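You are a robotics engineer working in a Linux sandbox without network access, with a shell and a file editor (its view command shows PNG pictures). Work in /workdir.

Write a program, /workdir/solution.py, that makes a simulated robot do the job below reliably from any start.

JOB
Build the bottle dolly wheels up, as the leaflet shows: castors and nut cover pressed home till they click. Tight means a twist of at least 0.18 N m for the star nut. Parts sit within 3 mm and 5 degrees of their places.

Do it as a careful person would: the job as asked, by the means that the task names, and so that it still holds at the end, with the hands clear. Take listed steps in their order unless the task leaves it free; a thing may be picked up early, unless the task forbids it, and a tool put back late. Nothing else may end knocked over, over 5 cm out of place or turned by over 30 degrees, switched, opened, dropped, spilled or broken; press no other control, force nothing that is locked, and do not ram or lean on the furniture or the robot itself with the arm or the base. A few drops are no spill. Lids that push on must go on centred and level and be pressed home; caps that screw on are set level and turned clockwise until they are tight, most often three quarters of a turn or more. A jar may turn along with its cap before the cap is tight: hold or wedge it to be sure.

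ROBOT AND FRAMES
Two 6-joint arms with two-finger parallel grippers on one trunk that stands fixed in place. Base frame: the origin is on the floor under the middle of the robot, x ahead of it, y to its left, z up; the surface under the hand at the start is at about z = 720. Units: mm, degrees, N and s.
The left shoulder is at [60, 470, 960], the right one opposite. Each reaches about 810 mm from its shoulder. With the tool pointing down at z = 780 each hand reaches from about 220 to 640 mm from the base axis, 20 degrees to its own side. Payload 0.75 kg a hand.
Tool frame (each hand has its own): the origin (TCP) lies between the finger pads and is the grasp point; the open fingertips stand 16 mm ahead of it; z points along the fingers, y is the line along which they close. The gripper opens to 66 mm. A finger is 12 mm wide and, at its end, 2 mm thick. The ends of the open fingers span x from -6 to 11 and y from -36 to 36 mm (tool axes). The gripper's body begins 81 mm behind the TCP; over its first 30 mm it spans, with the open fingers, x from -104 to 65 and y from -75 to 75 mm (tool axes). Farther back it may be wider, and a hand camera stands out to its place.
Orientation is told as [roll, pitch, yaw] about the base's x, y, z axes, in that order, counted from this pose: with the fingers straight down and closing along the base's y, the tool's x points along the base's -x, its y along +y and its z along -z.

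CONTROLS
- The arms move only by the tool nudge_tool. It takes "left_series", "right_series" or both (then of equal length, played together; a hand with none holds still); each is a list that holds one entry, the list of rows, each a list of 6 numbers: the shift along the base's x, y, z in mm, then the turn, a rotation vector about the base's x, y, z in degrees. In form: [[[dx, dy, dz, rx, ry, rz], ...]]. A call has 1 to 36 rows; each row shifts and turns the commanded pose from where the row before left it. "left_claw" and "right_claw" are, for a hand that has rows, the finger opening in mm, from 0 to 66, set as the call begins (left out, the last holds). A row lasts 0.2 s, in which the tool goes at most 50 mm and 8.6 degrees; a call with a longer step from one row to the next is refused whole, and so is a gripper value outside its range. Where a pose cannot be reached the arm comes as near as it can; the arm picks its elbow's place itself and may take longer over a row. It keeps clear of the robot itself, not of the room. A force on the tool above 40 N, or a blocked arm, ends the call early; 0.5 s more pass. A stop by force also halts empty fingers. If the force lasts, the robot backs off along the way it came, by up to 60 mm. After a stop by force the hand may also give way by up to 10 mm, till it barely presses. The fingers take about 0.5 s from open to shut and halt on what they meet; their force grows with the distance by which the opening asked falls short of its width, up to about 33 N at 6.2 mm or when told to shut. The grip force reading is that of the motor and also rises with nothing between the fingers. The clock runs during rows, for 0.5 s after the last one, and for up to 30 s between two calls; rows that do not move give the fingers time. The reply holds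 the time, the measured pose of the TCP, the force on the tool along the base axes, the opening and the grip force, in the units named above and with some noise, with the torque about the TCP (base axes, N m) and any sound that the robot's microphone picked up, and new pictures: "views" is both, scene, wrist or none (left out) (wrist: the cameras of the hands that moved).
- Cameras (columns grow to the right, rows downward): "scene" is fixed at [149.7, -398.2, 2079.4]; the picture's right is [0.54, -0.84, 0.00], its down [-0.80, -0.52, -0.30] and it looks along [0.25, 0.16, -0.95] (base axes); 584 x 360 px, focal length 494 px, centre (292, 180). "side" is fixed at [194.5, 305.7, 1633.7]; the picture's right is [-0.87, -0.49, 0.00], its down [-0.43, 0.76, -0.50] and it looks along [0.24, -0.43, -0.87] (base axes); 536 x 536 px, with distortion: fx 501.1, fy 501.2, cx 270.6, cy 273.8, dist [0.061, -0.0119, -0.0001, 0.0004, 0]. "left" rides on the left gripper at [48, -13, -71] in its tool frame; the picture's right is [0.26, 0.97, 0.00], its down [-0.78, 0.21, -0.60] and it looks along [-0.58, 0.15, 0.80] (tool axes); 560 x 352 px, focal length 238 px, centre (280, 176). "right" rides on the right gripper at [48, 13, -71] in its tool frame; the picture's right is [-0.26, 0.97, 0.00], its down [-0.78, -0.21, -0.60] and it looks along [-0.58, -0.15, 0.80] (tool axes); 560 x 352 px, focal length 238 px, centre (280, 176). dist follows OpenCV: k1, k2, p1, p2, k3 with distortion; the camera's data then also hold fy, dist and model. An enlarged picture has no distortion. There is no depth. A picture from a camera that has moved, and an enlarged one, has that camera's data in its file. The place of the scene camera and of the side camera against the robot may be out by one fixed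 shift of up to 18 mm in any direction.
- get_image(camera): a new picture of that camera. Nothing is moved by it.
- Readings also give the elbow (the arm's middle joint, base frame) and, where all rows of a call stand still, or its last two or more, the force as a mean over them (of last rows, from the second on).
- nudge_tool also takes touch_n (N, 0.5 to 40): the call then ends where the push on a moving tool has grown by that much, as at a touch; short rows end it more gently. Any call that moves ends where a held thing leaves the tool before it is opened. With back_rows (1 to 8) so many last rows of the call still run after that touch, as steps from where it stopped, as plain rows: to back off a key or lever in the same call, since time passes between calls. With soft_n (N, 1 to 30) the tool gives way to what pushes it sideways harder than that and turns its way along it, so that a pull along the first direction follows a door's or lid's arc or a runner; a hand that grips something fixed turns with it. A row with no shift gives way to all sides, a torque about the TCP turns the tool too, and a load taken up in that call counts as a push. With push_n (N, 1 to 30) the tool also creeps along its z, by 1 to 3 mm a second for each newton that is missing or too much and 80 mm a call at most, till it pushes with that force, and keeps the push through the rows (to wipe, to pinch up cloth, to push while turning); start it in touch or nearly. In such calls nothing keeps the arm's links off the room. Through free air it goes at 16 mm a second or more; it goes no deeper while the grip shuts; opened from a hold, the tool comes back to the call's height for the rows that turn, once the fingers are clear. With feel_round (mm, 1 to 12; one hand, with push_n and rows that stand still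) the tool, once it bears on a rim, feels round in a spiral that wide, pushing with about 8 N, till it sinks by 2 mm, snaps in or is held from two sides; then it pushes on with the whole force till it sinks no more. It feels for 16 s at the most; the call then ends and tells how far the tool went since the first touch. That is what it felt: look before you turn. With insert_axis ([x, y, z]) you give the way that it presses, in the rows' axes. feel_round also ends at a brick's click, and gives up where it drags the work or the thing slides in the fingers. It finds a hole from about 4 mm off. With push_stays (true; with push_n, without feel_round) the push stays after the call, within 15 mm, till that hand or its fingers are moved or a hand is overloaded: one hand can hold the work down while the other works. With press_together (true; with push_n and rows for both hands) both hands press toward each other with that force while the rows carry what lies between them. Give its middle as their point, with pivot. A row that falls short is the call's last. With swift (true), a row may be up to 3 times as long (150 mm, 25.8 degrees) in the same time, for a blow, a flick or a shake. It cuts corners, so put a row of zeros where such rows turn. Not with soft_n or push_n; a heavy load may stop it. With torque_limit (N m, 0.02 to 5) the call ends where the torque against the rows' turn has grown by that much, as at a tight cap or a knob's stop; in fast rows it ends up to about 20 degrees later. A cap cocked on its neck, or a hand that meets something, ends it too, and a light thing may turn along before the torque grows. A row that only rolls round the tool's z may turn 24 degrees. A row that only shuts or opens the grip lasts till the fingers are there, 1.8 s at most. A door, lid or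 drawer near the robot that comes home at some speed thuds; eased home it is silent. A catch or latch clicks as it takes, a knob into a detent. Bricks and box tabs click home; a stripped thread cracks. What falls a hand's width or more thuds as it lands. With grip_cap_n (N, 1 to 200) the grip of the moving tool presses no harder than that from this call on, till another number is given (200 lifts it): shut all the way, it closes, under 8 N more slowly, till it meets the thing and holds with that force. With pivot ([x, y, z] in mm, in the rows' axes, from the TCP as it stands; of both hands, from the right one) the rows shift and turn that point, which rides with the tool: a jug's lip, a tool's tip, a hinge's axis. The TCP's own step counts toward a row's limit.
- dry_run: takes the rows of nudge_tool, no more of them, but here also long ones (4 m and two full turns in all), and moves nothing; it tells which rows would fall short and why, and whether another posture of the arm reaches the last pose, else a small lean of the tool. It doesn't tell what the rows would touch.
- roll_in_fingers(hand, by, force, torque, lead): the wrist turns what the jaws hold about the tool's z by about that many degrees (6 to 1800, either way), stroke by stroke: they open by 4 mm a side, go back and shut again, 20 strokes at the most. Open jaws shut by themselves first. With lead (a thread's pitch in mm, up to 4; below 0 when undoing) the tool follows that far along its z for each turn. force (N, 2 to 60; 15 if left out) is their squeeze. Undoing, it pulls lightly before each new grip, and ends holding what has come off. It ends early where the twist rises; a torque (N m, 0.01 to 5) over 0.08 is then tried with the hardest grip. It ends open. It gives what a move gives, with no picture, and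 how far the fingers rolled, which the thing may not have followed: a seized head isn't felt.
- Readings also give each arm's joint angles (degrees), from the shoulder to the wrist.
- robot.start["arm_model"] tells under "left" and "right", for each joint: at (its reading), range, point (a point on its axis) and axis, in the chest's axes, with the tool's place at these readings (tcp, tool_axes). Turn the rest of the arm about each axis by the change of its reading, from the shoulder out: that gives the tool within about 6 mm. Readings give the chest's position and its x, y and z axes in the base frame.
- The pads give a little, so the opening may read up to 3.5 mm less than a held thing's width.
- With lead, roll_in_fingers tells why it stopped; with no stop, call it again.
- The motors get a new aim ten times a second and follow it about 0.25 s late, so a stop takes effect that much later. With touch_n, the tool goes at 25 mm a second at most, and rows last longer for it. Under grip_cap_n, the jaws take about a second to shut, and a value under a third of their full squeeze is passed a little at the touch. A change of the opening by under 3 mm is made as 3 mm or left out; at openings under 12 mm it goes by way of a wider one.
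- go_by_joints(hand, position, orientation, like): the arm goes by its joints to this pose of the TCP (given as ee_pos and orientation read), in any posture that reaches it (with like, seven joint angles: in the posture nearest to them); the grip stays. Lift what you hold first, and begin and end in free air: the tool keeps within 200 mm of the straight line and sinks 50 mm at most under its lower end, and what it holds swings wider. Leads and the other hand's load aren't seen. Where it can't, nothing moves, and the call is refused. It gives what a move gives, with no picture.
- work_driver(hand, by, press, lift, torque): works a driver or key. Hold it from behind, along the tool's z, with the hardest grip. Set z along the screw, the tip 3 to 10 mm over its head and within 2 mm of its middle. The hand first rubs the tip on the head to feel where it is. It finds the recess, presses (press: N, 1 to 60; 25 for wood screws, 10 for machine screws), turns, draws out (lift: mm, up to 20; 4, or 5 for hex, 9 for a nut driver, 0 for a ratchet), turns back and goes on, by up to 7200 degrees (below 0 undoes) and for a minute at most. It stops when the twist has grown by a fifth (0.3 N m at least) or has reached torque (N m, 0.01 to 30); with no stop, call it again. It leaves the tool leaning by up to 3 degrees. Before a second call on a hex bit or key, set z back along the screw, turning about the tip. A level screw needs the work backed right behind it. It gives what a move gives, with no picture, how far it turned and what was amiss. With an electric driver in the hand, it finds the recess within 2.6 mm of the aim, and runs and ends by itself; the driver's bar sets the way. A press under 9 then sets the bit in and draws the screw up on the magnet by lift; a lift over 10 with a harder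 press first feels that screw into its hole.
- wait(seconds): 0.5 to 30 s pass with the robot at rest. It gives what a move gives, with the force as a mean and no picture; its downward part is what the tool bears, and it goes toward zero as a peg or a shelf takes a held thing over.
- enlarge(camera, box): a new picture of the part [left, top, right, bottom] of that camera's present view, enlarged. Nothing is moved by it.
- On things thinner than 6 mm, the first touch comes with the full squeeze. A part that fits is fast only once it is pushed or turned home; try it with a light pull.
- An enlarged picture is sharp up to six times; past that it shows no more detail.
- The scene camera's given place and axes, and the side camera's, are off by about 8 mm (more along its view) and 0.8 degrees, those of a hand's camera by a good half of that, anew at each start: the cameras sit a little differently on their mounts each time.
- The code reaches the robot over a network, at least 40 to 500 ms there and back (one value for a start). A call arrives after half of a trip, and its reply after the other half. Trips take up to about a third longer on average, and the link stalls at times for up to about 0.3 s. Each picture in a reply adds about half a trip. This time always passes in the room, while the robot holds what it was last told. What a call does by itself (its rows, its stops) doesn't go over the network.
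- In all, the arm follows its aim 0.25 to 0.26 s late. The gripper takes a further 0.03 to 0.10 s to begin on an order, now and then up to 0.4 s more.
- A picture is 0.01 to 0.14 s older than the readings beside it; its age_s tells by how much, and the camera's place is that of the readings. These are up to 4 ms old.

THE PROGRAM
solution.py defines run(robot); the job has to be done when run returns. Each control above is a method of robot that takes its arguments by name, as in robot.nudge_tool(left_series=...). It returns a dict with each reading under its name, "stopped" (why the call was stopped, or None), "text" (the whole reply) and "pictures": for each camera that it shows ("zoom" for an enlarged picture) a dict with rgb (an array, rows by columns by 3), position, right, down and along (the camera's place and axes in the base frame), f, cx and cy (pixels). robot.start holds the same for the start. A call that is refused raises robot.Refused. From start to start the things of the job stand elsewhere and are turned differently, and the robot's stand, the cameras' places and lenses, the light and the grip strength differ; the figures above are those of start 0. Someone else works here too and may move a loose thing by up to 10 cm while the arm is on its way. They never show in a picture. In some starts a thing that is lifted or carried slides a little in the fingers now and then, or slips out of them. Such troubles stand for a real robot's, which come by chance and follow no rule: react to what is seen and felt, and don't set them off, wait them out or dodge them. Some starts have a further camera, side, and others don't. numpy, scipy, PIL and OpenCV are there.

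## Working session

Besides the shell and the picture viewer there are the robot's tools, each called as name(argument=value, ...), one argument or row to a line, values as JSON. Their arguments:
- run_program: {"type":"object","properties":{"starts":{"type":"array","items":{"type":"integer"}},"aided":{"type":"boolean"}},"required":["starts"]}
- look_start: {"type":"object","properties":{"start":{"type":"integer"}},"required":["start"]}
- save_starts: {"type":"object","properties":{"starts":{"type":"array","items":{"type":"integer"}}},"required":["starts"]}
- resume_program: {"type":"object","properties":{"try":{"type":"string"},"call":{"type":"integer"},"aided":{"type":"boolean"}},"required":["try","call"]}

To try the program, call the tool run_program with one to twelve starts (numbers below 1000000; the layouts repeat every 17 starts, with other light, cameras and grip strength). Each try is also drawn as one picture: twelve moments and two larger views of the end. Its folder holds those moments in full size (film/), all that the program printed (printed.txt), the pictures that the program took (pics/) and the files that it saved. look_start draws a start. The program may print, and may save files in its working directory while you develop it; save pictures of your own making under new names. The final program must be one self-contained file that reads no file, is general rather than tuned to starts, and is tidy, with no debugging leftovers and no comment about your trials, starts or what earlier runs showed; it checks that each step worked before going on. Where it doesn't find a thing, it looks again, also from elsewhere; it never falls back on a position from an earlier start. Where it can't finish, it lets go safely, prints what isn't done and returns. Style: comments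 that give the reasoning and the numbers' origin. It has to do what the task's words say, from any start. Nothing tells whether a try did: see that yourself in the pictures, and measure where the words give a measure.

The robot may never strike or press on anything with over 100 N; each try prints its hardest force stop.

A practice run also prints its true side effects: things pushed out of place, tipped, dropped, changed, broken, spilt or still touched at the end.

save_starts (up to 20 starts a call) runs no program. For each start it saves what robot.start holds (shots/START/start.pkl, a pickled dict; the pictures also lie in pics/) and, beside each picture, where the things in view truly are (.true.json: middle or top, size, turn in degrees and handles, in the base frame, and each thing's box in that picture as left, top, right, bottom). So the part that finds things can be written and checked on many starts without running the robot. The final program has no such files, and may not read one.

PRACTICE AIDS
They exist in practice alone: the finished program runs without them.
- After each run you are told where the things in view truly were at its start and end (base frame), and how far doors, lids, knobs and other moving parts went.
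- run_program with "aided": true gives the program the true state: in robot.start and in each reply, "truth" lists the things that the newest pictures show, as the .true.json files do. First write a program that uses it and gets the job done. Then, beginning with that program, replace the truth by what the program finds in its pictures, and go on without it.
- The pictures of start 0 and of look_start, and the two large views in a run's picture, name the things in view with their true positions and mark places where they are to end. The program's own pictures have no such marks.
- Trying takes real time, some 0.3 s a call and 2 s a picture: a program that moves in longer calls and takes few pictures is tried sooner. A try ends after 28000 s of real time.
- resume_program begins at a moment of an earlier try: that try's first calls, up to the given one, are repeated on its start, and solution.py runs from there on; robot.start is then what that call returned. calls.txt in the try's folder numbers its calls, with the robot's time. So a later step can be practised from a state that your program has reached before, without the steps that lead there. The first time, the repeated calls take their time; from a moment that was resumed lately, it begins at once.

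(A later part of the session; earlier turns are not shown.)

```bash
cd /workdir; cat src/k_job.py; cat dev/hooks.py; cat dev/lg.sh
```

```text
# ---------------------------------------------------------------------------------------------
# The job, in the leaflet's order. Each step starts from whatever state it finds, so that it can
# simply be called again after a setback.
# ---------------------------------------------------------------------------------------------

PARTS = {ARM: 5, PLATE: 1, NUT: 1, COVER: 1, CASTOR: 5}
PITCH = 2.5  # of the stud's thread, as measured
TIGHT = 0.27  # N m: half as much again as the task asks, for the error of the reading


class Job(Builder):
    def __init__(self, robot):
        super().__init__(robot)
        # An arm enters between the hub's wedges, whose tops are 21.4 above the slot's floor. The nut
        # sinks by only 1.5 before its thread holds it up, so it has to be well centred instead.
        self.seats = [Seat(ARM, self.hub, pose(axes=rz(72 * k)) @ pose([ARM_RADIUS, 0, 0]), 21.4, 17.2,
                           point=(-46.2, 0, 5.2)) for k in range(5)]
        self.seats += [Seat(PLATE, self.hub, pose(DECK * UP), 24, 19.8),
                       Seat(NUT, self.hub, pose((DECK + 15) * UP), 9, 10, slack=1.7)]
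        self.vacated = []  # places in the tray that arms have left

    def free(self, kind):
        return [seat for seat in self.seats if seat.kind is kind and not seat.part]

    def take_stock(self):
        """Finds the castor tray with its parts, and the arm tray. The arms wait for the left hand."""
        self.search(RACK, 1, [(430, -380, 170)])
        self.search(TRAY, 1, [(430, 230, 170)])
        rack = self.all(RACK)[0]
        for kind in (PLATE, NUT, COVER):
            self.search(kind, 1, [(*rack.centre[:2], 140)])
        # Fallen castors have rolled round the block.
        self.search(CASTOR, 5, [(*place(rack.pose, (x, y, 0))[:2], 115) for x in (160, -60) for y in (110, -110)])
        # The leaflet stands behind the castor tray and whatever lies beyond it.
        far = max(place(inv(rack.pose) @ t.pose, t.shape.hull)[:, 0].max() for t in [rack] + self.all(CASTOR))
        self.wall, self.floor = rack.pose @ pose([far + 12, 60, 0]), TABLE

    def find_again(self, thing):
        """Finds a thing that was dropped or moved. Someone else moves a thing by 10 cm at the most."""
        near = [(*thing.centre[:2], 130)]
        if thing is self.dolly:
            others = [t for t in self.things if t is not thing]
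            self.things = list(others)
            try:
                self.search(thing.kind, 1, near)
                thing.pose = thing.kind.nearest_twin(self.things[-1].pose, thing.pose)
            finally:
                self.things = others + [thing]
            return
        hand = min((h for h in (self.left, self.right) if not h.load), key=lambda h: np.linalg.norm(h.tool[:3, 3] - thing.centre))
        for seat in self.free(thing.kind):  # it may have fallen onto its seat
            if np.linalg.norm(self.misfit(thing, seat)[:2]) < 12:
                thing.pose = self.target(seat, thing.pose)
                if self.inspect(hand, thing, thorough=True):
                    return
        if thing in self.things:
            self.things.remove(thing)
        self.search(thing.kind, PARTS[thing.kind] - len(self.mounted(thing.kind)), near)

    def site_hub(self, turn=None):
        """Moves the bare hub to the best spot, with this turn or with any."""
        hand, hub, spot = self.right, self.dolly, self.best_spot()
        if turn is None and not hand.load and np.linalg.norm(spot - hub.pose[:3, 3]) < 12:
            return
        turns = range(-60, 61, 15) if turn is None else wrap(turn, 72) + np.array([0, -72, 72])
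        self.move(hand, [hub], BY_STUD, [pose(spot, rz(heading(hub.pose[:3, 0]) + t)) for t in turns])
        if not self.inspect(hand, hub):
            raise Lost(hub)

    def bearing(self, hand, seat):
        """How far round the dolly a seat is from facing a hand's shoulder."""
        centre = self.dolly.pose[:3, 3]
        return wrap(heading(self.target(seat)[:3, 3] - centre) - heading(SHOULDERS[hand.side] - centre))

    def effort(self, hand, seat, grips, frame):
        """How strained a hand is at a seat when the dolly has the pose frame: with its load, or
        else with the best of these grips."""
        tools, costs = (inv(hand.hold)[None], 0) if hand.load else (grips.tools, grips.costs)
        turns = (0,) if seat.kind.repeats == 1 else np.arange(0, 360, 30)
        ends = frame @ seat.bearer.pose @ seat.at @ pose(axes=rz(turns))[:, None] @ tools
        # It is cramped by the robot's deck on the one side, and by the leaflet on the other.
        leaflet = (inv(self.wall @ pose(axes=ry(WALL_LEAN))) @ ends)[..., 0, :] @ np.c_[PALM.hull, [1] * len(PALM.hull)].T
        cramped = (np.maximum(260 - ends[..., 0, 3], 0) + 2 * np.maximum(leaflet.max(-1) + 15, 0)) / 8
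        return np.min(hand.strain(ends) + hand.strain(shifted(ends, 50 * UP)) + cramped + costs)

    def swing_dolly(self, turn):
        """Slides the dolly to its best spot and turns it by up to this much. It is taken by an arm
        or, if none is in reach, by the stud, which may slip in the fingers."""
        dolly = self.dolly
        by_arm = Grips(30, 44, [(arm.pose @ tool, cost) for arm in self.mounted(ARM)
                                for tool, cost in zip(BY_WAIST.tools, BY_WAIST.costs)])
        for grips, most in [(by_arm, 108), (by_arm, 72), (BY_STUD, 108), (by_arm, 36)]:
            if grips is BY_STUD and self.mounted(PLATE):
                continue
            goal = pose(self.best_spot(), rz(np.clip(turn, -most, most)) @ dolly.pose[:3, :3])
            choices = [(self.choose(hand, dolly, grips, [goal]), hand) for hand in (self.left, self.right) if not hand.load]
            for _, hand in sorted((c for c in choices if c[0]), key=lambda c: c[0][0]):
                self.park(self.other(hand))
                self.grasp(hand, [dolly], grips, [goal])
                hand.load = None
                self.slide(hand, goal)
                self.let_go(hand)
                if not self.inspect(hand, dolly):
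                    raise Lost(dolly)
                return
        raise Setback('the dolly cannot be turned')

    def offer(self, hand, kind, grips):
        """The free seat that a hand can best fill; the dolly is moved if there is none."""
        seats = self.free(kind)
        for seat in seats:
            if any(self.engaged(thing, seat) for thing in self.all(kind)):
                return seat
        for _ in range(5):
            efforts = [self.effort(hand, seat, grips, self.dolly.pose) for seat in seats]
            spot, axes = self.best_spot(), self.dolly.pose[:3, :3]
            least, turn = min((abs(turn) / 150 + self.effort(hand, seat, grips, pose(spot, rz(turn) @ axes)), turn)
                              for turn in range(-180, 180, 6) for seat in seats)
            if min(efforts) < max(2, least + 0.5):
                return seats[np.argmin(efforts + np.abs([self.bearing(hand, seat) for seat in seats]) / 1000)]
            if self.mounted(ARM):
                self.swing_dolly(turn)
            else:
                self.site_hub(turn)
        raise Setback(f'no seat for the {kind.name} is in reach')

    def fetch(self, hand, seat, grips, things=None):
        """Gets a part for a seat into the fingers. One that is part way onto its seat is taken
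        where it is."""
        if not hand.load:
            self.park(self.other(hand))
            things = [t for t in self.all(seat.kind) if self.engaged(t, seat)] or things or self.all(seat.kind)
            turns = (0,) if seat.kind.repeats == 1 else range(0, 360, 30)
            self.grasp(hand, things, grips, [self.target(seat) @ pose(axes=rz(turn)) for turn in turns])
            if not self.engaged(hand.load, seat):
                self.vacated += [hand.load.pose] * (seat.kind is ARM)
                self.lift(hand)

    def bring_nearer(self, hand):
        """Moves an arm that is too far off for a proper grip to a place that another has left."""
        places = [where for where in self.vacated if self.vacant(ARM.shape, where, hand.load)]
        if not places:
            raise Setback('no arm is in reach')
        self.move(hand, self.all(ARM), ANYHOW, places[:2])

    def lay_arm(self):
        """Lays an arm on its peg, and with it turns the hub so that the next slot is in reach."""
        hand = self.left
        if hand.load and hand.grips is ANYHOW:
            self.bring_nearer(hand)
        seat = self.offer(hand, ARM, BY_SIDES)
        try:
            self.fetch(hand, seat, BY_SIDES)
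        except NoGrip:
            self.bring_nearer(hand)
            self.fetch(hand, seat, BY_SIDES)
        arm = hand.load
        self.insert(hand, seat, self.target(seat), short=1.5)
        self.lower(hand, seat)
        turns = [self.bearing(hand, other) for other in self.free(ARM) if other is not seat]
        turn = min(turns, key=abs) if turns else 0
        spot, grip = self.best_spot(), inv(self.dolly.pose) @ hand.tool
        goals = [pose(spot, rz(np.clip(turn, -rest, rest) - turn) @ self.dolly.pose[:3, :3]) for rest in range(36, 110, 6)]
        for goal in [goal for goal in goals if hand.strain(goal @ grip) < 1.5][:1]:
            self.slide(hand, goal)
        self.let_go(hand)
        self.confirm(hand, arm, seat)
        self.seats.append(Seat(CASTOR, seat.part, pose([SOCKET_X, 0, DECK - STEM]), STEM, STEM - 4.5))

    def lay_plate(self):
        hand = self.right
        seat = self.offer(hand, PLATE, BY_BOSS)
        self.fetch(hand, seat, BY_BOSS)
        plate = hand.load
        self.insert(hand, seat, self.handiest(hand, seat))
        self.lower(hand, seat)
        self.let_go(hand)
        self.confirm(hand, plate, seat)

    def twist(self, hand, seat, span, push):
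        """Turns the held nut clockwise by up to span, and returns whether it got tight. The hand
        bears down, so that friction holds the dolly; that gives some 0.5 N m before the dolly turns
        along, and so spares the thread. A nut that runs free reads up to 0.15 N m, the wrist's friction."""
        axis, tool, angle, torques = self.target(seat)[:3, 3], hand.tool, 0, [0.15]
        while angle < span:
            excess = torques[-1] - min(np.median(torques), 0.2)
            angles = np.linspace(angle, min(angle + (12 if excess > 0.12 else 40), span), 6)
            path = [shifted(turned(tool, -a * UP, axis), -PITCH * a / 360 * UP) for a in angles]
            hand.check(hand.press(path, push + 8 * (excess > 0.12), pace=20))
            angle, torques = angles[-1], torques + [hand.moment[2]]
            if min(torques[-2:]) - min(np.median(torques), 0.2) > TIGHT:
                return True
        return False

    def screw_nut(self):
        hand, (nut,) = self.right, self.all(NUT)
        seat = self.offer(hand, NUT, UPRIGHT)
        if not self.engaged(nut, seat):
            # A nut that lay near the robot is held aslant. Its thread is only started that way.
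            self.fetch(hand, seat, BY_FLANGE)
            self.insert(hand, seat, self.handiest(hand, seat, -140))
            self.twist(hand, seat, 60, 9)
        for _ in range(7):  # it takes three turns, and the wrist makes nearly one at a time
            if hand.load:
                self.let_go(hand, 25)
            rolls = hand.joints(nut.pose @ UPRIGHT.tools)[:, 5]
            wound_back = UPRIGHT.only(zip(UPRIGHT.tools, np.abs(rolls + 155) / 20))
            self.grasp(hand, [nut], wound_back)
            self.measure_hold(hand)
            if not self.sight(hand, seat) or np.linalg.norm(self.misfit(nut, seat)[:2]) > 4:
                raise Setback('the star nut is not on the stud')
            if self.twist(hand, seat, 160 - hand.q[5], 16):
                self.let_go(hand)
                self.confirm(hand, nut, seat)
                self.seats.append(Seat(COVER, seat.part, pose(14.5 * UP), 6.5, 4.3, slack=2.5))
                return
        raise Setback('the star nut does not get tight')

    def snap_in(self, hand, seat, grips, things=None):
        """Puts a part on its seat and presses it home: in the fingers or, if it slides in them, from
        above. The click tells that it is home."""
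        self.fetch(hand, seat, grips, things)
        part, tips = hand.load, ON_TOP[seat.kind]
        self.insert(hand, seat, self.handiest(hand, seat))
        self.bear_on(hand, seat, inv(hand.hold))
        if not hand.clicked:
            self.let_go(hand)
            part.pose = shifted(self.target(seat, part.pose), seat.entered / 2 * UP)
            if not self.inspect(hand, part) or not self.sight(hand, seat):
                raise Lost(part)
            choice = self.engaged(part, seat) and self.choose(hand, part, tips)
            if choice:
                self.reach_for(hand, part, tips, choice[1])
                hand.shift(-TIP_GAP * UP, pace=2.5)
                self.bear_on(hand, seat, backed(choice[1], -TIP_GAP))
        if hand.clicked:
            self.count_in(part, seat, self.target(seat, part.pose))
        self.let_go(hand)
        if not seat.part:
            raise Setback(f'the {part.kind.name} does not click')

    def fit_cover(self):
        self.snap_in(self.right, self.offer(self.right, COVER, UPRIGHT), BY_RIM)

    def clearings(self, castor):
        """Poses for a castor in the open: on the block or in the other half of its tray, whichever is
        handier. It can rest on an ear, on its back, or on its wheel and stem; the two nearest of these
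        attitudes are offered."""
        spots = np.vstack([box((-50, -75, -100), (-45, 0, 45), (TRAY_FLOOR,)), box((72,), (-45, 0, 45), (24,))])
        costs, spots = np.abs(spots[:, 1]) / 5, place(self.all(RACK)[0].pose, spots)
        costs += np.abs(spots[:, 0] - 390) / 2
        for other in self.all(CASTOR):
            costs += (other is not castor) * 3 * np.maximum(95 - np.linalg.norm(spots - other.centre, axis=1), 0)
        spot = spots[np.argmin(costs)]
        rests = sorted((rx(90), rx(-90), ry(-94), ry(65)), key=lambda rest: -rest[2] @ castor.pose[2, :3])
        return [pose(spot - [*(axes @ castor.shape.centre)[:2], (castor.shape.hull @ axes[2]).min()], axes)
                for axes in yawed(30, rests[:2])]

    def next_castor(self):
        """The castor that is the least trouble, the hand that picks it up, and its grips. One that
        lies is taken by its stem and passed to the other hand; if its stem is hard to get at, it is
        first moved into the open."""
        options = []
        for hand, castor in itertools.product((self.left, self.right), self.all(CASTOR)):
            begun = [seat for seat in self.free(CASTOR) if self.engaged(castor, seat)]
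            for grips, trouble in [(BY_EARS, 0), (BY_STEM, 6)] + [(grips, 11) for grips in ROUGH]:
                if trouble - 100 * len(begun) < min((option[0] for option in options), default=np.inf):
                    choice = self.choose(hand, castor, grips, self.clearings(castor) if grips in ROUGH else None)
                    if choice:
                        options.append((choice[0] + trouble - 100 * len(begun), castor, hand, grips))
        if not options:
            raise NoGrip('no castor can be gripped as it lies')
        return min(options, key=lambda option: option[0])[1:]

    def fit_castor(self):
        holder = next((hand for hand in (self.left, self.right) if hand.load), None)
        castor, hand, grips = (holder.load, holder, holder.grips) if holder else self.next_castor()
        if grips in ROUGH:
            self.move(hand, [castor], grips, self.clearings(castor))
            grips = BY_STEM
        fitter = hand if grips is BY_EARS else self.other(hand)
        seat = self.offer(fitter, CASTOR, self.usable(hand, castor, grips) if grips is BY_EARS and not holder else BY_EARS)
        if grips is BY_STEM:
            if not hand.load:
                self.park(fitter)
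                self.grasp(hand, [castor], BY_STEM)
                self.lift(hand)
            self.hand_over(hand, BY_EARS, self.target(seat))
        self.snap_in(fitter, seat, BY_EARS, [castor])

    def handiest(self, hand, seat, roll=0):
        """A seat's pose; for a round part, turned so that the wrist is nearest to a roll."""
        targets = self.target(seat) @ pose(axes=rz((0,) if seat.kind.repeats == 1 else np.arange(0, 360, 5)))
        tools = targets @ inv(hand.hold)
        return targets[np.argmin(hand.strain(tools) + np.abs(hand.joints(tools)[:, 5] - roll) / 100)]

    def persist(self, step, *arguments):
        """Tries a step till it works, finding again whatever gets lost on the way."""
        lost = []
        for attempts_left in range(7, -1, -1):
            try:
                while lost:
                    self.find_again(lost[-1])
                    lost.pop()
                return step(*arguments)
            except (Setback, self.robot.Refused) as setback:
                if not attempts_left:
                    raise
                if isinstance(setback, Lost) and setback.thing not in lost:
                    lost.append(setback.thing)

    def add(self, kind, count):
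        """Fits one more part of a kind, unless so many are on already."""
        steps = {ARM: self.lay_arm, PLATE: self.lay_plate, NUT: self.screw_nut, COVER: self.fit_cover,
                 CASTOR: self.fit_castor}
        if len(self.mounted(kind)) < count:
            steps[kind]()

    def work(self):
        self.persist(self.calibrate, self.right)
        self.persist(self.take_stock)
        self.persist(self.site_hub)
        self.persist(self.calibrate, self.left)
        self.persist(self.search, ARM, 5, [(*self.all(TRAY)[0].centre[:2], 140)])
        for kind, count in PARTS.items():
            for k in range(count):
                self.persist(self.add, kind, k + 1)

    def withdraw(self, hand):
        """Leaves a load on its seat or where it came from, and takes the hand out of the way."""
        thing = hand.load
        if thing and any(self.engaged(thing, seat) for seat in self.free(thing.kind)):
            self.let_go(hand)
        elif thing:
            floor, choices = place(thing.source, thing.shape.hull)[:, 2].min(), [thing.source[:3, :3]]
            choices += yawed(30, [rot(swing(hand.tool[:3, 2], -UP)) @ thing.pose[:3, :3]])
            self.put_down(hand, [pose([*thing.source[:2, 3], floor - (thing.shape.hull @ axes[2]).min()], axes)
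                                 for axes in choices])
        self.park(hand)


def run(robot):
    job = Job(robot)
    try:
        job.work()
    except (Setback, robot.Refused) as setback:
        print('Cannot finish:', setback)
    for hand in (job.left, job.right):
        try:
            job.withdraw(hand)
        except (Setback, robot.Refused) as setback:
            print(f'The {hand.side} hand stays where it is:', setback)
    missing = [f'{count - len(job.mounted(kind))} x {kind.name}' for kind, count in PARTS.items()
               if len(job.mounted(kind)) < count]
    print('Not fitted: ' + ', '.join(missing) if missing else 'The dolly is built.')


# ======================= dev hooks =======================
import pickle,time,os,sys
np.set_printoptions(linewidth=200,suppress=True,precision=2)
_LOG=open('dev.log','w'); _S=dict(n=0,t=0,pic=0,truth=None,keep=[])
def L(*a): print('[%d %.0f]'%(_S['n'],_S['t']),*a,file=_LOG,flush=True)
_print=print
def P(*a): _print(*a); L(*a)
class Spy:
    def __init__(s,robot): s._r=robot; s.start=robot.start; s.Refused=robot.Refused
    def __getattr__(s,name):
        f=getattr(s._r,name)
        def g(**kw):
            r=f(**kw); _S['n']+=1; _S['t']=r.get('t',_S['t']); _S['last']=r
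            _S['z']=_S.get('z',0)+(name=='enlarge')
            for l in r.get('text','').split('\n'):
                if name not in('enlarge','get_image') and not l.startswith(('left','right','t:','chest')) and l.strip(): L('TEXT',l[:200])
            if name not in('enlarge','get_image'):
                side='left' if 'left_series' in kw or kw.get('hand')=='left' else 'right'
                extra={k:v for k,v in kw.items() if not k.endswith('series')}
                rows=np.array(kw.get(side+'_series',[[[0]*6]])[0])
                L('  ',name[:5],side[0],len(rows),rows.sum(0).round(1),extra or '','->',r.get(side+'_ee_pos'),'F',r.get(side+'_wrist_force'),'M',r.get(side+'_moment'),'w',r.get(side+'_grip_width'),r.get('stopped') or '')
            return r
        return g
def draw(pic,shape,T,col=(255,0,0),im=None):
    if im is None: im=pic.rgb.copy()
    i=shape.visible_edges(place(inv(T),pic.pose[:3,3])); Q=place(T,shape.points[i])
    for u,ok in zip(pic.project(Q),pic.shows(Q)):
        if abs(u).max()<5000 and ok: cv2.circle(im,tuple(np.round(u*16).astype(int)),9,col,-1,cv2.LINE_AA,4)
    return im
def shot(pic,shape,s,tag):
    os.makedirs('fits',exist_ok=True); _S['pic']+=1
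    im=draw(pic,shape,s.pose); txt='%d %s e%.2f w%.2f c%.2f s%.2f'%(_S['n'],tag,s.edges,s.weakest,s.colour,s.seen)
    cv2.putText(im,txt,(4,22),0,0.75,(0,0,0),4);cv2.putText(im,txt,(4,22),0,0.75,(255,255,0),2)
    cv2.imwrite('fits/%03d_%s.jpg'%(_S['pic'],tag.replace(' ','_')),im[...,::-1])
    L('fit#%d'%_S['pic'],tag,'e%.2f w%.2f c%.2f s%.2f'%(s.edges,s.weakest,s.colour,s.seen),place(s.pose,shape.centre).round(1),'yaw %.1f tilt %.1f'%(heading(s.pose[:3,0]),angle_between(s.pose[:3,2],UP)),'px/mm %.1f'%pic.scale(place(s.pose,shape.centre)))
KINDS={k.name:k for k in list(globals().values()) if isinstance(k,Kind)}
def _name(shape): return next((k.name.split()[-1] for k in KINDS.values() if k.shape is shape),'dolly')
_ex=Lookout.examine
def _examine(self,picture,shape,*a,**k):
    s=_ex(self,picture,shape,*a,**k); shot(picture,shape,s,_name(shape)); return s
Lookout.examine=_examine
_pi=Picture.__init__
def _pinit(self,data,camera,blockers=()):
    _pi(self,data,camera,blockers); self.call=_S['n']
    with open('cams.pkl','ab') as f: pickle.dump((_S['n'],_S.get('z',0),camera,[(FINGERS.index(s),w) for s,w in blockers if s in FINGERS]),f)
Picture.__init__=_pinit
_ca=Calibration.add
def _cadd(self,*a):
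    _ca(self,*a)
    if len(self.reads)>=9: L('cal',self.guess,'sd',np.sqrt(np.diag(self.covariance)),'misfit %.2f'%self.misfit)
Calibration.add=_cadd
class _Pk(pickle.Pickler):
    def persistent_id(s,o):
        if isinstance(o,Spy): return 'robot'
        if isinstance(o,Kind) and o.name in KINDS: return 'K'+o.name
        if isinstance(o,Shape): return next(('S'+k.name for k in KINDS.values() if k.shape is o),None)
        if isinstance(o,type) and o.__name__ in globals() and globals()[o.__name__] is o and o.__module__==Spy.__module__: return 'C'+o.__name__
def checkpoint(job,tag):
    with open('ck_%d.pkl'%_S['n'],'wb') as f: _Pk(f).dump((job,{k:_S[k] for k in('n','t','pic')}))
    L('CHECKPOINT',tag,_S['n'])
def restore(robot,path):
    class U(pickle.Unpickler):
        def persistent_load(s,i): return robot if i=='robot' else KINDS[i[1:]] if i[0]=='K' else KINDS[i[1:]].shape if i[0]=='S' else globals()[i[1:]]
    job,st=U(open(path,'rb')).load(); _S.update(st)
    if not hasattr(job,'lens'): job.lens=dict(robot.start['pictures']['scene']) if 'scene' in robot.start.get('pictures',{}) else pickle.load(open('/workdir/shots/%s/start.pkl'%path.split('start')[1].split('/')[0],'rb'))['pictures']['scene']
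    job.__dict__.setdefault('first_x',job.dolly.pose[0,3])
    for h in(job.left,job.right):
        h.calibrated=True
        if h.side+'_ee_pos' in robot.start: h.take(robot.start)
    return job
def truth(robot):
    return robot.get_image(camera='scene').get('truth') or []
_tk=Builder.track
def _track(self,hand,seat):
    global fit
    f=fit
    got=[]
    def g(view,shape,*a,**k):
        s=f(view,shape,*a,**k); got.append((view,shape,s)); return s
    fit=g
    try: r=_tk(self,hand,seat)
    finally: fit=f
    for k,(view,shape,s) in enumerate(got):
        if s is r or k==len(got)-1 and shape is not got[0][1]: shot(view,shape,s,'t_'+_name(shape)+('%d'%len(got) if len(got)>2 and s is r else ''))
    if hand.load and hand.load.kind is seat.kind: L('mis',self.misfit(hand.load,seat))
    return r
Builder.track=_track
def tr(robot,*names):
    for t in truth(robot):
        if any(n in t['name'] for n in names): L('TRUE',*[v for k,v in t.items() if k not in('box','size')])
_se=Builder.seated
def _seated(self,thing,seat):
    r=_se(self,thing,seat); L('SEATED',thing.kind.name,r,offset(thing.pose,self.target(seat,thing.pose),thing.shape.centre)); return r
Builder.seated=_seated
_en=Builder.enter
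def _enter(self,hand,seat,target,aside):
    l=self.lift; got=[]
    def lf(*a): got.append(self.misfit(hand.load,seat)); l(*a)
    self.lift=lf
    try: r=_en(self,hand,seat,target,aside)
    finally: del self.lift
    L('ENTER',seat.kind.name,aside,r,got[0] if got else self.misfit(hand.load,seat)); return r
Builder.enter=_enter
_si=Setback.__init__
def _sinit(self,*a): _si(self,*a); L('SETBACK',*a)
Setback.__init__=_sinit
def trace(cls,*names):
    for n in names:
        def w(f,n=n):
            def g(self,*a,**k):
                L('>',n,*[x.side if isinstance(x,Hand) else x.name if isinstance(x,Kind) else x.kind.name for x in a if isinstance(x,(Hand,Thing,Seat,Kind))]); r=f(self,*a,**k)
                if isinstance(r,(bool,np.bool_)): L('<',n,r)
                return r
            return g
        setattr(cls,n,w(getattr(cls,n)))
trace(Job,'grasp','take_aim','slide','let_go','put_down','confirm','find_again','swing_dolly','bring_nearer','hand_over','bear_on','move','search','withdraw')
_st=Hand.line_up
def _settle(self,tool,way,d,point=(0,0,0),*a,**k):
    r=_st(self,tool,way,d,point,*a,**k); L('lined up',offset(tool,self.tool,np.array(point,float)),'step',r); return r
Hand.line_up=_settle
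_sh=Hand.shift
def _shift(self,*a,**k):
    t=self.tool; r=_sh(self,*a,**k); L('shifted',offset(self.tool,t,np.zeros(3))); return r
Hand.shift=_shift
_pe=Job.persist
def _persist(self,f,*a):
    t0=time.time(); c0=time.process_time(); n=_S['n']; _pe(self,f,*a)
    if _S['n']>n:
        name=f.__name__+' '+' '.join(x.side if isinstance(x,Hand) else x.name if isinstance(x,Kind) else str(x)[:3] for x in a)
        L('STEP',name,'%.0fs cpu %.0fs'%(time.time()-t0,time.process_time()-c0)); checkpoint(self,name)
Job.persist=_persist
def step(b,f,*a): b.persist(f,*a)
_run=run
def run(robot): _run(Spy(robot)); L('END cpu %.0f'%time.process_time())
#!/bin/bash
# lg.sh RUNPREFIX FROM TO [exclude-regex]
d=$(ls -d /workdir/runs/$1* | tail -1)
awk -F'[][ ]' -v a=${2:-0} -v b=${3:-99999} '$2>=a && $2<=b' $d/dev.log | sed 's/  */ /g; s/ px\/mm.*//; s/^\[\([0-9]*\) [0-9]*\]/\1/; s/nudge \(. [0-9]*\) \[[^]]*\]/\1/' | grep -Ev "${4:-shifted|t_hub|^[0-9]* . 7 }" | cut -c1-${W:-130}
```

```bash
cd /workdir; W=150 dev/lg.sh 042_start52 425 480 'shifted|t_hub|^[0-9]* . 7 |lined up'; ls runs/042_start52/fits | tail -20
```

```text
425 fit#187 nut e0.67 w0.66 c0.90 s1.00 [369.2 -29.5 776.2] yaw -113.5 tilt 2.6
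429 r 5 -> [368.9, -30.8, 783.2] F [0.1, -1.1, 1.6] M [-0.09, 0.02, 0.03] w 61.9 
430 r 1 {'right_claw': 0.0} -> [368.8, -30.1, 783.0] F [-2.5, -3.4, 3.7] M [0.12, 0.0, 0.05] w 44.7 
431 fit#188 nut e0.51 w0.49 c0.96 s0.89 [369.6 -29.7 776.1] yaw -113.8 tilt 0.1
431 fit#189 nut e0.51 w0.50 c0.96 s0.89 [369.6 -29.7 776.1] yaw -113.8 tilt 0.1
432 fit#190 t_dolly e0.80 w0.74 c0.97 s0.30 [356.7 -25.2 746.1] yaw 160.1 tilt 0.0
432 mis [ 0.73 -0.06 3.06 -0.06 0.04 -0. ]
433 r 8 -> [369.2, -31.6, 782.4] F [3.1, 3.1, 13.3] M [-0.11, -0.08, 0.11] w 44.7 
434 r 8 -> [368.4, -32.7, 781.5] F [2.8, 2.6, 13.5] M [-0.05, -0.01, 0.1] w 44.5 
435 r 8 -> [367.0, -33.4, 781.2] F [1.8, 2.9, 13.6] M [-0.04, 0.14, 0.12] w 44.5 
436 r 8 -> [365.5, -33.0, 780.8] F [-0.7, -0.7, 11.9] M [0.17, -0.1, 0.06] w 44.5 
437 r 8 -> [364.5, -31.6, 780.5] F [0.5, -0.5, 11.4] M [0.03, 0.04, 0.08] w 44.2 
438 r 8 -> [364.8, -29.9, 779.6] F [-0.8, -1.5, 10.6] M [0.38, -0.2, 0.12] w 44.2 
439 r 8 -> [366.0, -29.0, 779.3] F [-0.8, -1.2, 10.7] M [0.23, -0.37, 0.12] w 44.2 
440 r 8 -> [367.5, -28.9, 779.1] F [0.6, -2.3, 10.8] M [0.14, -0.23, 0.13] w 44.2 
440 > let_go right
441 r 4 -> [367.2, -29.4, 779.2] F [-1.5, -2.3, -3.0] M [0.13, -0.21, -0.06] w 44.2 
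442 r 1 {'right_claw': 60.7} -> [367.7, -28.7, 778.6] F [2.5, 4.8, -0.3] M [-0.03, 0.02, -0.06] w 61.1 
443 r 5 -> [366.7, -29.9, 801.9] F [1.1, 0.2, -2.4] M [0.06, -0.01, 0.02] w 61.1 
443 > grasp right
444 r 5 {'right_claw': 66.0} -> [364.5, -53.7, 846.2] F [3.8, 4.5, -1.4] M [-0.1, 0.02, -0.02] w 66.0 
445 fit#192 nut e0.79 w0.78 c0.91 s1.00 [368.1 -30.3 774.3] yaw -64.7 tilt 1.8
447 r 36 {'right_claw': 62.0} -> [369.4, -30.7, 839.9] F [-4.5, -6.4, 0.8] M [0.07, -0.02, -0.05] w 61.9 
448 r 3 {'right_claw': 62.0} -> [368.7, -30.4, 840.3] F [-3.0, -4.6, -0.2] M [0.02, 0.01, -0.11] w 61.9 
449 fit#193 nut e0.67 w0.66 c0.90 s1.00 [368.6 -30.6 773.9] yaw -64.9 tilt 2.3
452 r 5 -> [366.3, -31.4, 779.8] F [-0.6, 0.9, 2.4] M [-0.07, -0.01, 0.01] w 61.9 
453 r 1 {'right_claw': 0.0} -> [366.4, -31.4, 779.7] F [-0.1, -1.0, 3.7] M [0.06, 0.01, 0.05] w 43.9 
454 fit#194 nut e0.50 w0.47 c0.96 s0.88 [368.9 -30.4 774.2] yaw -64.4 tilt 0.6
454 fit#195 nut e0.50 w0.47 c0.96 s0.88 [368.9 -30.4 774.1] yaw -64.4 tilt 0.6
455 fit#196 t_dolly e0.76 w0.71 c0.97 s0.29 [356.5 -25.8 746.2] yaw 160.2 tilt 0.1
455 mis [ 0.23 -0.36 0.92 -0.5 -0. -0. ]
456 r 8 -> [366.8, -31.7, 779.2] F [1.6, 2.1, 14.7] M [-0.15, 0.05, 0.07] w 43.9 
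457 r 8 -> [366.7, -32.0, 778.7] F [2.6, 3.2, 14.3] M [-0.19, 0.15, 0.31] w 43.9 
458 r 8 -> [366.8, -32.3, 778.0] F [2.5, 2.3, 19.4] M [-0.08, 0.21, 0.67] w 43.9 
459 r 8 -> [367.9, -35.1, 774.8] F [2.6, 1.1, 18.0] M [-0.14, 0.13, 0.35] w 44.2 
460 r 8 -> [367.8, -39.4, 773.0] F [2.3, -0.2, 18.3] M [-0.08, 0.22, 0.6] w 43.2 
461 r 8 -> [366.7, -39.9, 772.2] F [-1.6, -4.1, 19.4] M [-0.09, -0.25, 0.56] w 43.2 
461 > let_go right
462 r 5 -> [366.4, -40.1, 772.8] F [-2.9, -5.2, -1.5] M [0.15, -0.2, 0.07] w 43.2 
463 r 1 {'right_claw': 59.9} -> [367.4, -40.2, 772.9] F [1.5, 0.9, -0.7] M [-0.06, 0.04, 0.05] w 60.1 
464 > confirm right star nut star nut
465 fit#198 nut e0.43 w0.41 c0.93 s1.00 [367.3 -31.7 773.6] yaw -171.7 tilt 1.4
465 fit#199 nut e0.00 w0.00 c0.00 s0.00 [ 0. 0. 10.5] yaw 0.0 tilt 0.0
466 fit#200 nut e0.29 w0.27 c0.06 s0.67 [335.7 64.4 735.2] yaw -4.9 tilt 0.2
468 fit#201 nut e0.48 w0.46 c0.83 s1.00 [367.2 -31.3 773.9] yaw 167.2 tilt 1.5
468 fit#202 nut e0.00 w0.00 c0.00 s0.00 [ 0. 0. 10.5] yaw 0.0 tilt 0.0
469 fit#203 nut e0.28 w0.24 c0.10 s0.56 [334.1 46.3 733.9] yaw 14.7 tilt 0.1
469 SETBACK lost track of the star nut
469 > find_again star nut
470 r 3 {'right_claw': 66.0} -> [357.6, -9.3, 850.8] F [1.0, -0.8, 1.3] M [0.01, 0.06, 0.04] w 66.0 
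471 fit#204 nut e0.45 w0.44 c0.87 s1.00 [367.6 -31.1 774.5] yaw 165.8 tilt 0.9
471 fit#205 nut e0.00 w0.00 c0.00 s0.00 [ 0. 0. 10.5] yaw 0.0 tilt 0.0
471 fit#206 nut e0.00 w0.00 c0.00 s0.00 [ 0. 0. 10.5] yaw 0.0 tilt 0.0
472 fit#207 nut e0.40 w0.30 c0.04 s0.66 [412.4 67.1 734.1] yaw 38.8 tilt 0.1
473 r 5 {'right_claw': 66.0} -> [337.1, 2.5, 842.1] F [-2.9, -8.8, 0.6] M [0.04, 0.05, 0.11] w 66.0 
474 fit#208 nut e0.45 w0.42 c0.88 s1.00 [366.6 -30.8 774.5] yaw 177.2 tilt 2.3
474 fit#209 nut e0.00 w0.00 c0.00 s0.00 [ 0. 0. 10.5] yaw 0.0 tilt 0.0
474 fit#210 nut e0.00 w0.00 c0.00 s0.00 [ 0. 0. 10.5] yaw 0.0 tilt 0.0
475 fit#211 nut e0.53 w0.40 c0.14 s0.27 [466.4 67.4 734.3] yaw 20.1 tilt 0.0
475 > search star nut
476 r 24 -> [262.5, -635.8, 1061.6] F [2.7, -0.7, 2.2] M [-0.03, 0.07, 0.05] w 66.0 
478 r 20 {'right_claw': 66.0} -> [416.5, -85.1, 1015.3] F [-6.8, -6.0, -2.2] M [-0.03, -0.07, 0.06] w 66.0 
480 r 18 -> [261.2, -636.4, 1062.3] F [2.1, -2.2, 2.7] M [0.03, 0.02, -0.06] w 66.0 
230_nut.jpg
231_nut.jpg
232_nut.jpg
233_nut.jpg
234_nut.jpg
235_nut.jpg
236_nut.jpg
237_nut.jpg
238_nut.jpg
239_nut.jpg
240_nut.jpg
241_nut.jpg
242_nut.jpg
243_nut.jpg
244_nut.jpg
245_nut.jpg
246_nut.jpg
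247_nut.jpg
248_nut.jpg
249_nut.jpg
```

```bash
cd /workdir; cat dev/fits.py
```

```text
import sys,glob,cv2,numpy as np
run=sorted(glob.glob('/workdir/runs/%s*'%sys.argv[1]))[-1]; F=sorted(glob.glob(run+'/fits/*.jpg'))
want=eval(sys.argv[2]) if len(sys.argv)>2 else None
F=[f for f in F if want is None or (want in f if isinstance(want,str) else int(f.split('/')[-1].split('_')[0]) in want)]
cols=int(sys.argv[3]) if len(sys.argv)>3 else 6; W=min(1700//cols,840); H=W*352//560
M=np.zeros(((len(F)+cols-1)//cols*H,cols*W,3),np.uint8)
for k,f in enumerate(F): M[k//cols*H:k//cols*H+H,k%cols*W:k%cols*W+W]=cv2.resize(cv2.imread(f),(W,H),interpolation=cv2.INTER_AREA if W<560 else cv2.INTER_CUBIC)
cv2.imwrite('/workdir/view/a.png',M); print(run,len(F))
```

```bash
cd /workdir; python3 dev/fits.py 042_start52 '[192,194,196,198,201,204]' 3; grep -i -A12 "end" runs/042_start52/printed.txt | head -40; ls runs/042_start52
```

```text
/workdir/runs/042_start52 6
calls.txt
cams.pkl
ck_103.pkl
ck_135.pkl
ck_165.pkl
ck_199.pkl
ck_227.pkl
ck_27.pkl
ck_283.pkl
ck_314.pkl
ck_49.pkl
ck_71.pkl
ck_97.pkl
dev.log
film
film.png
fits
pics
printed.txt
solution.py
```

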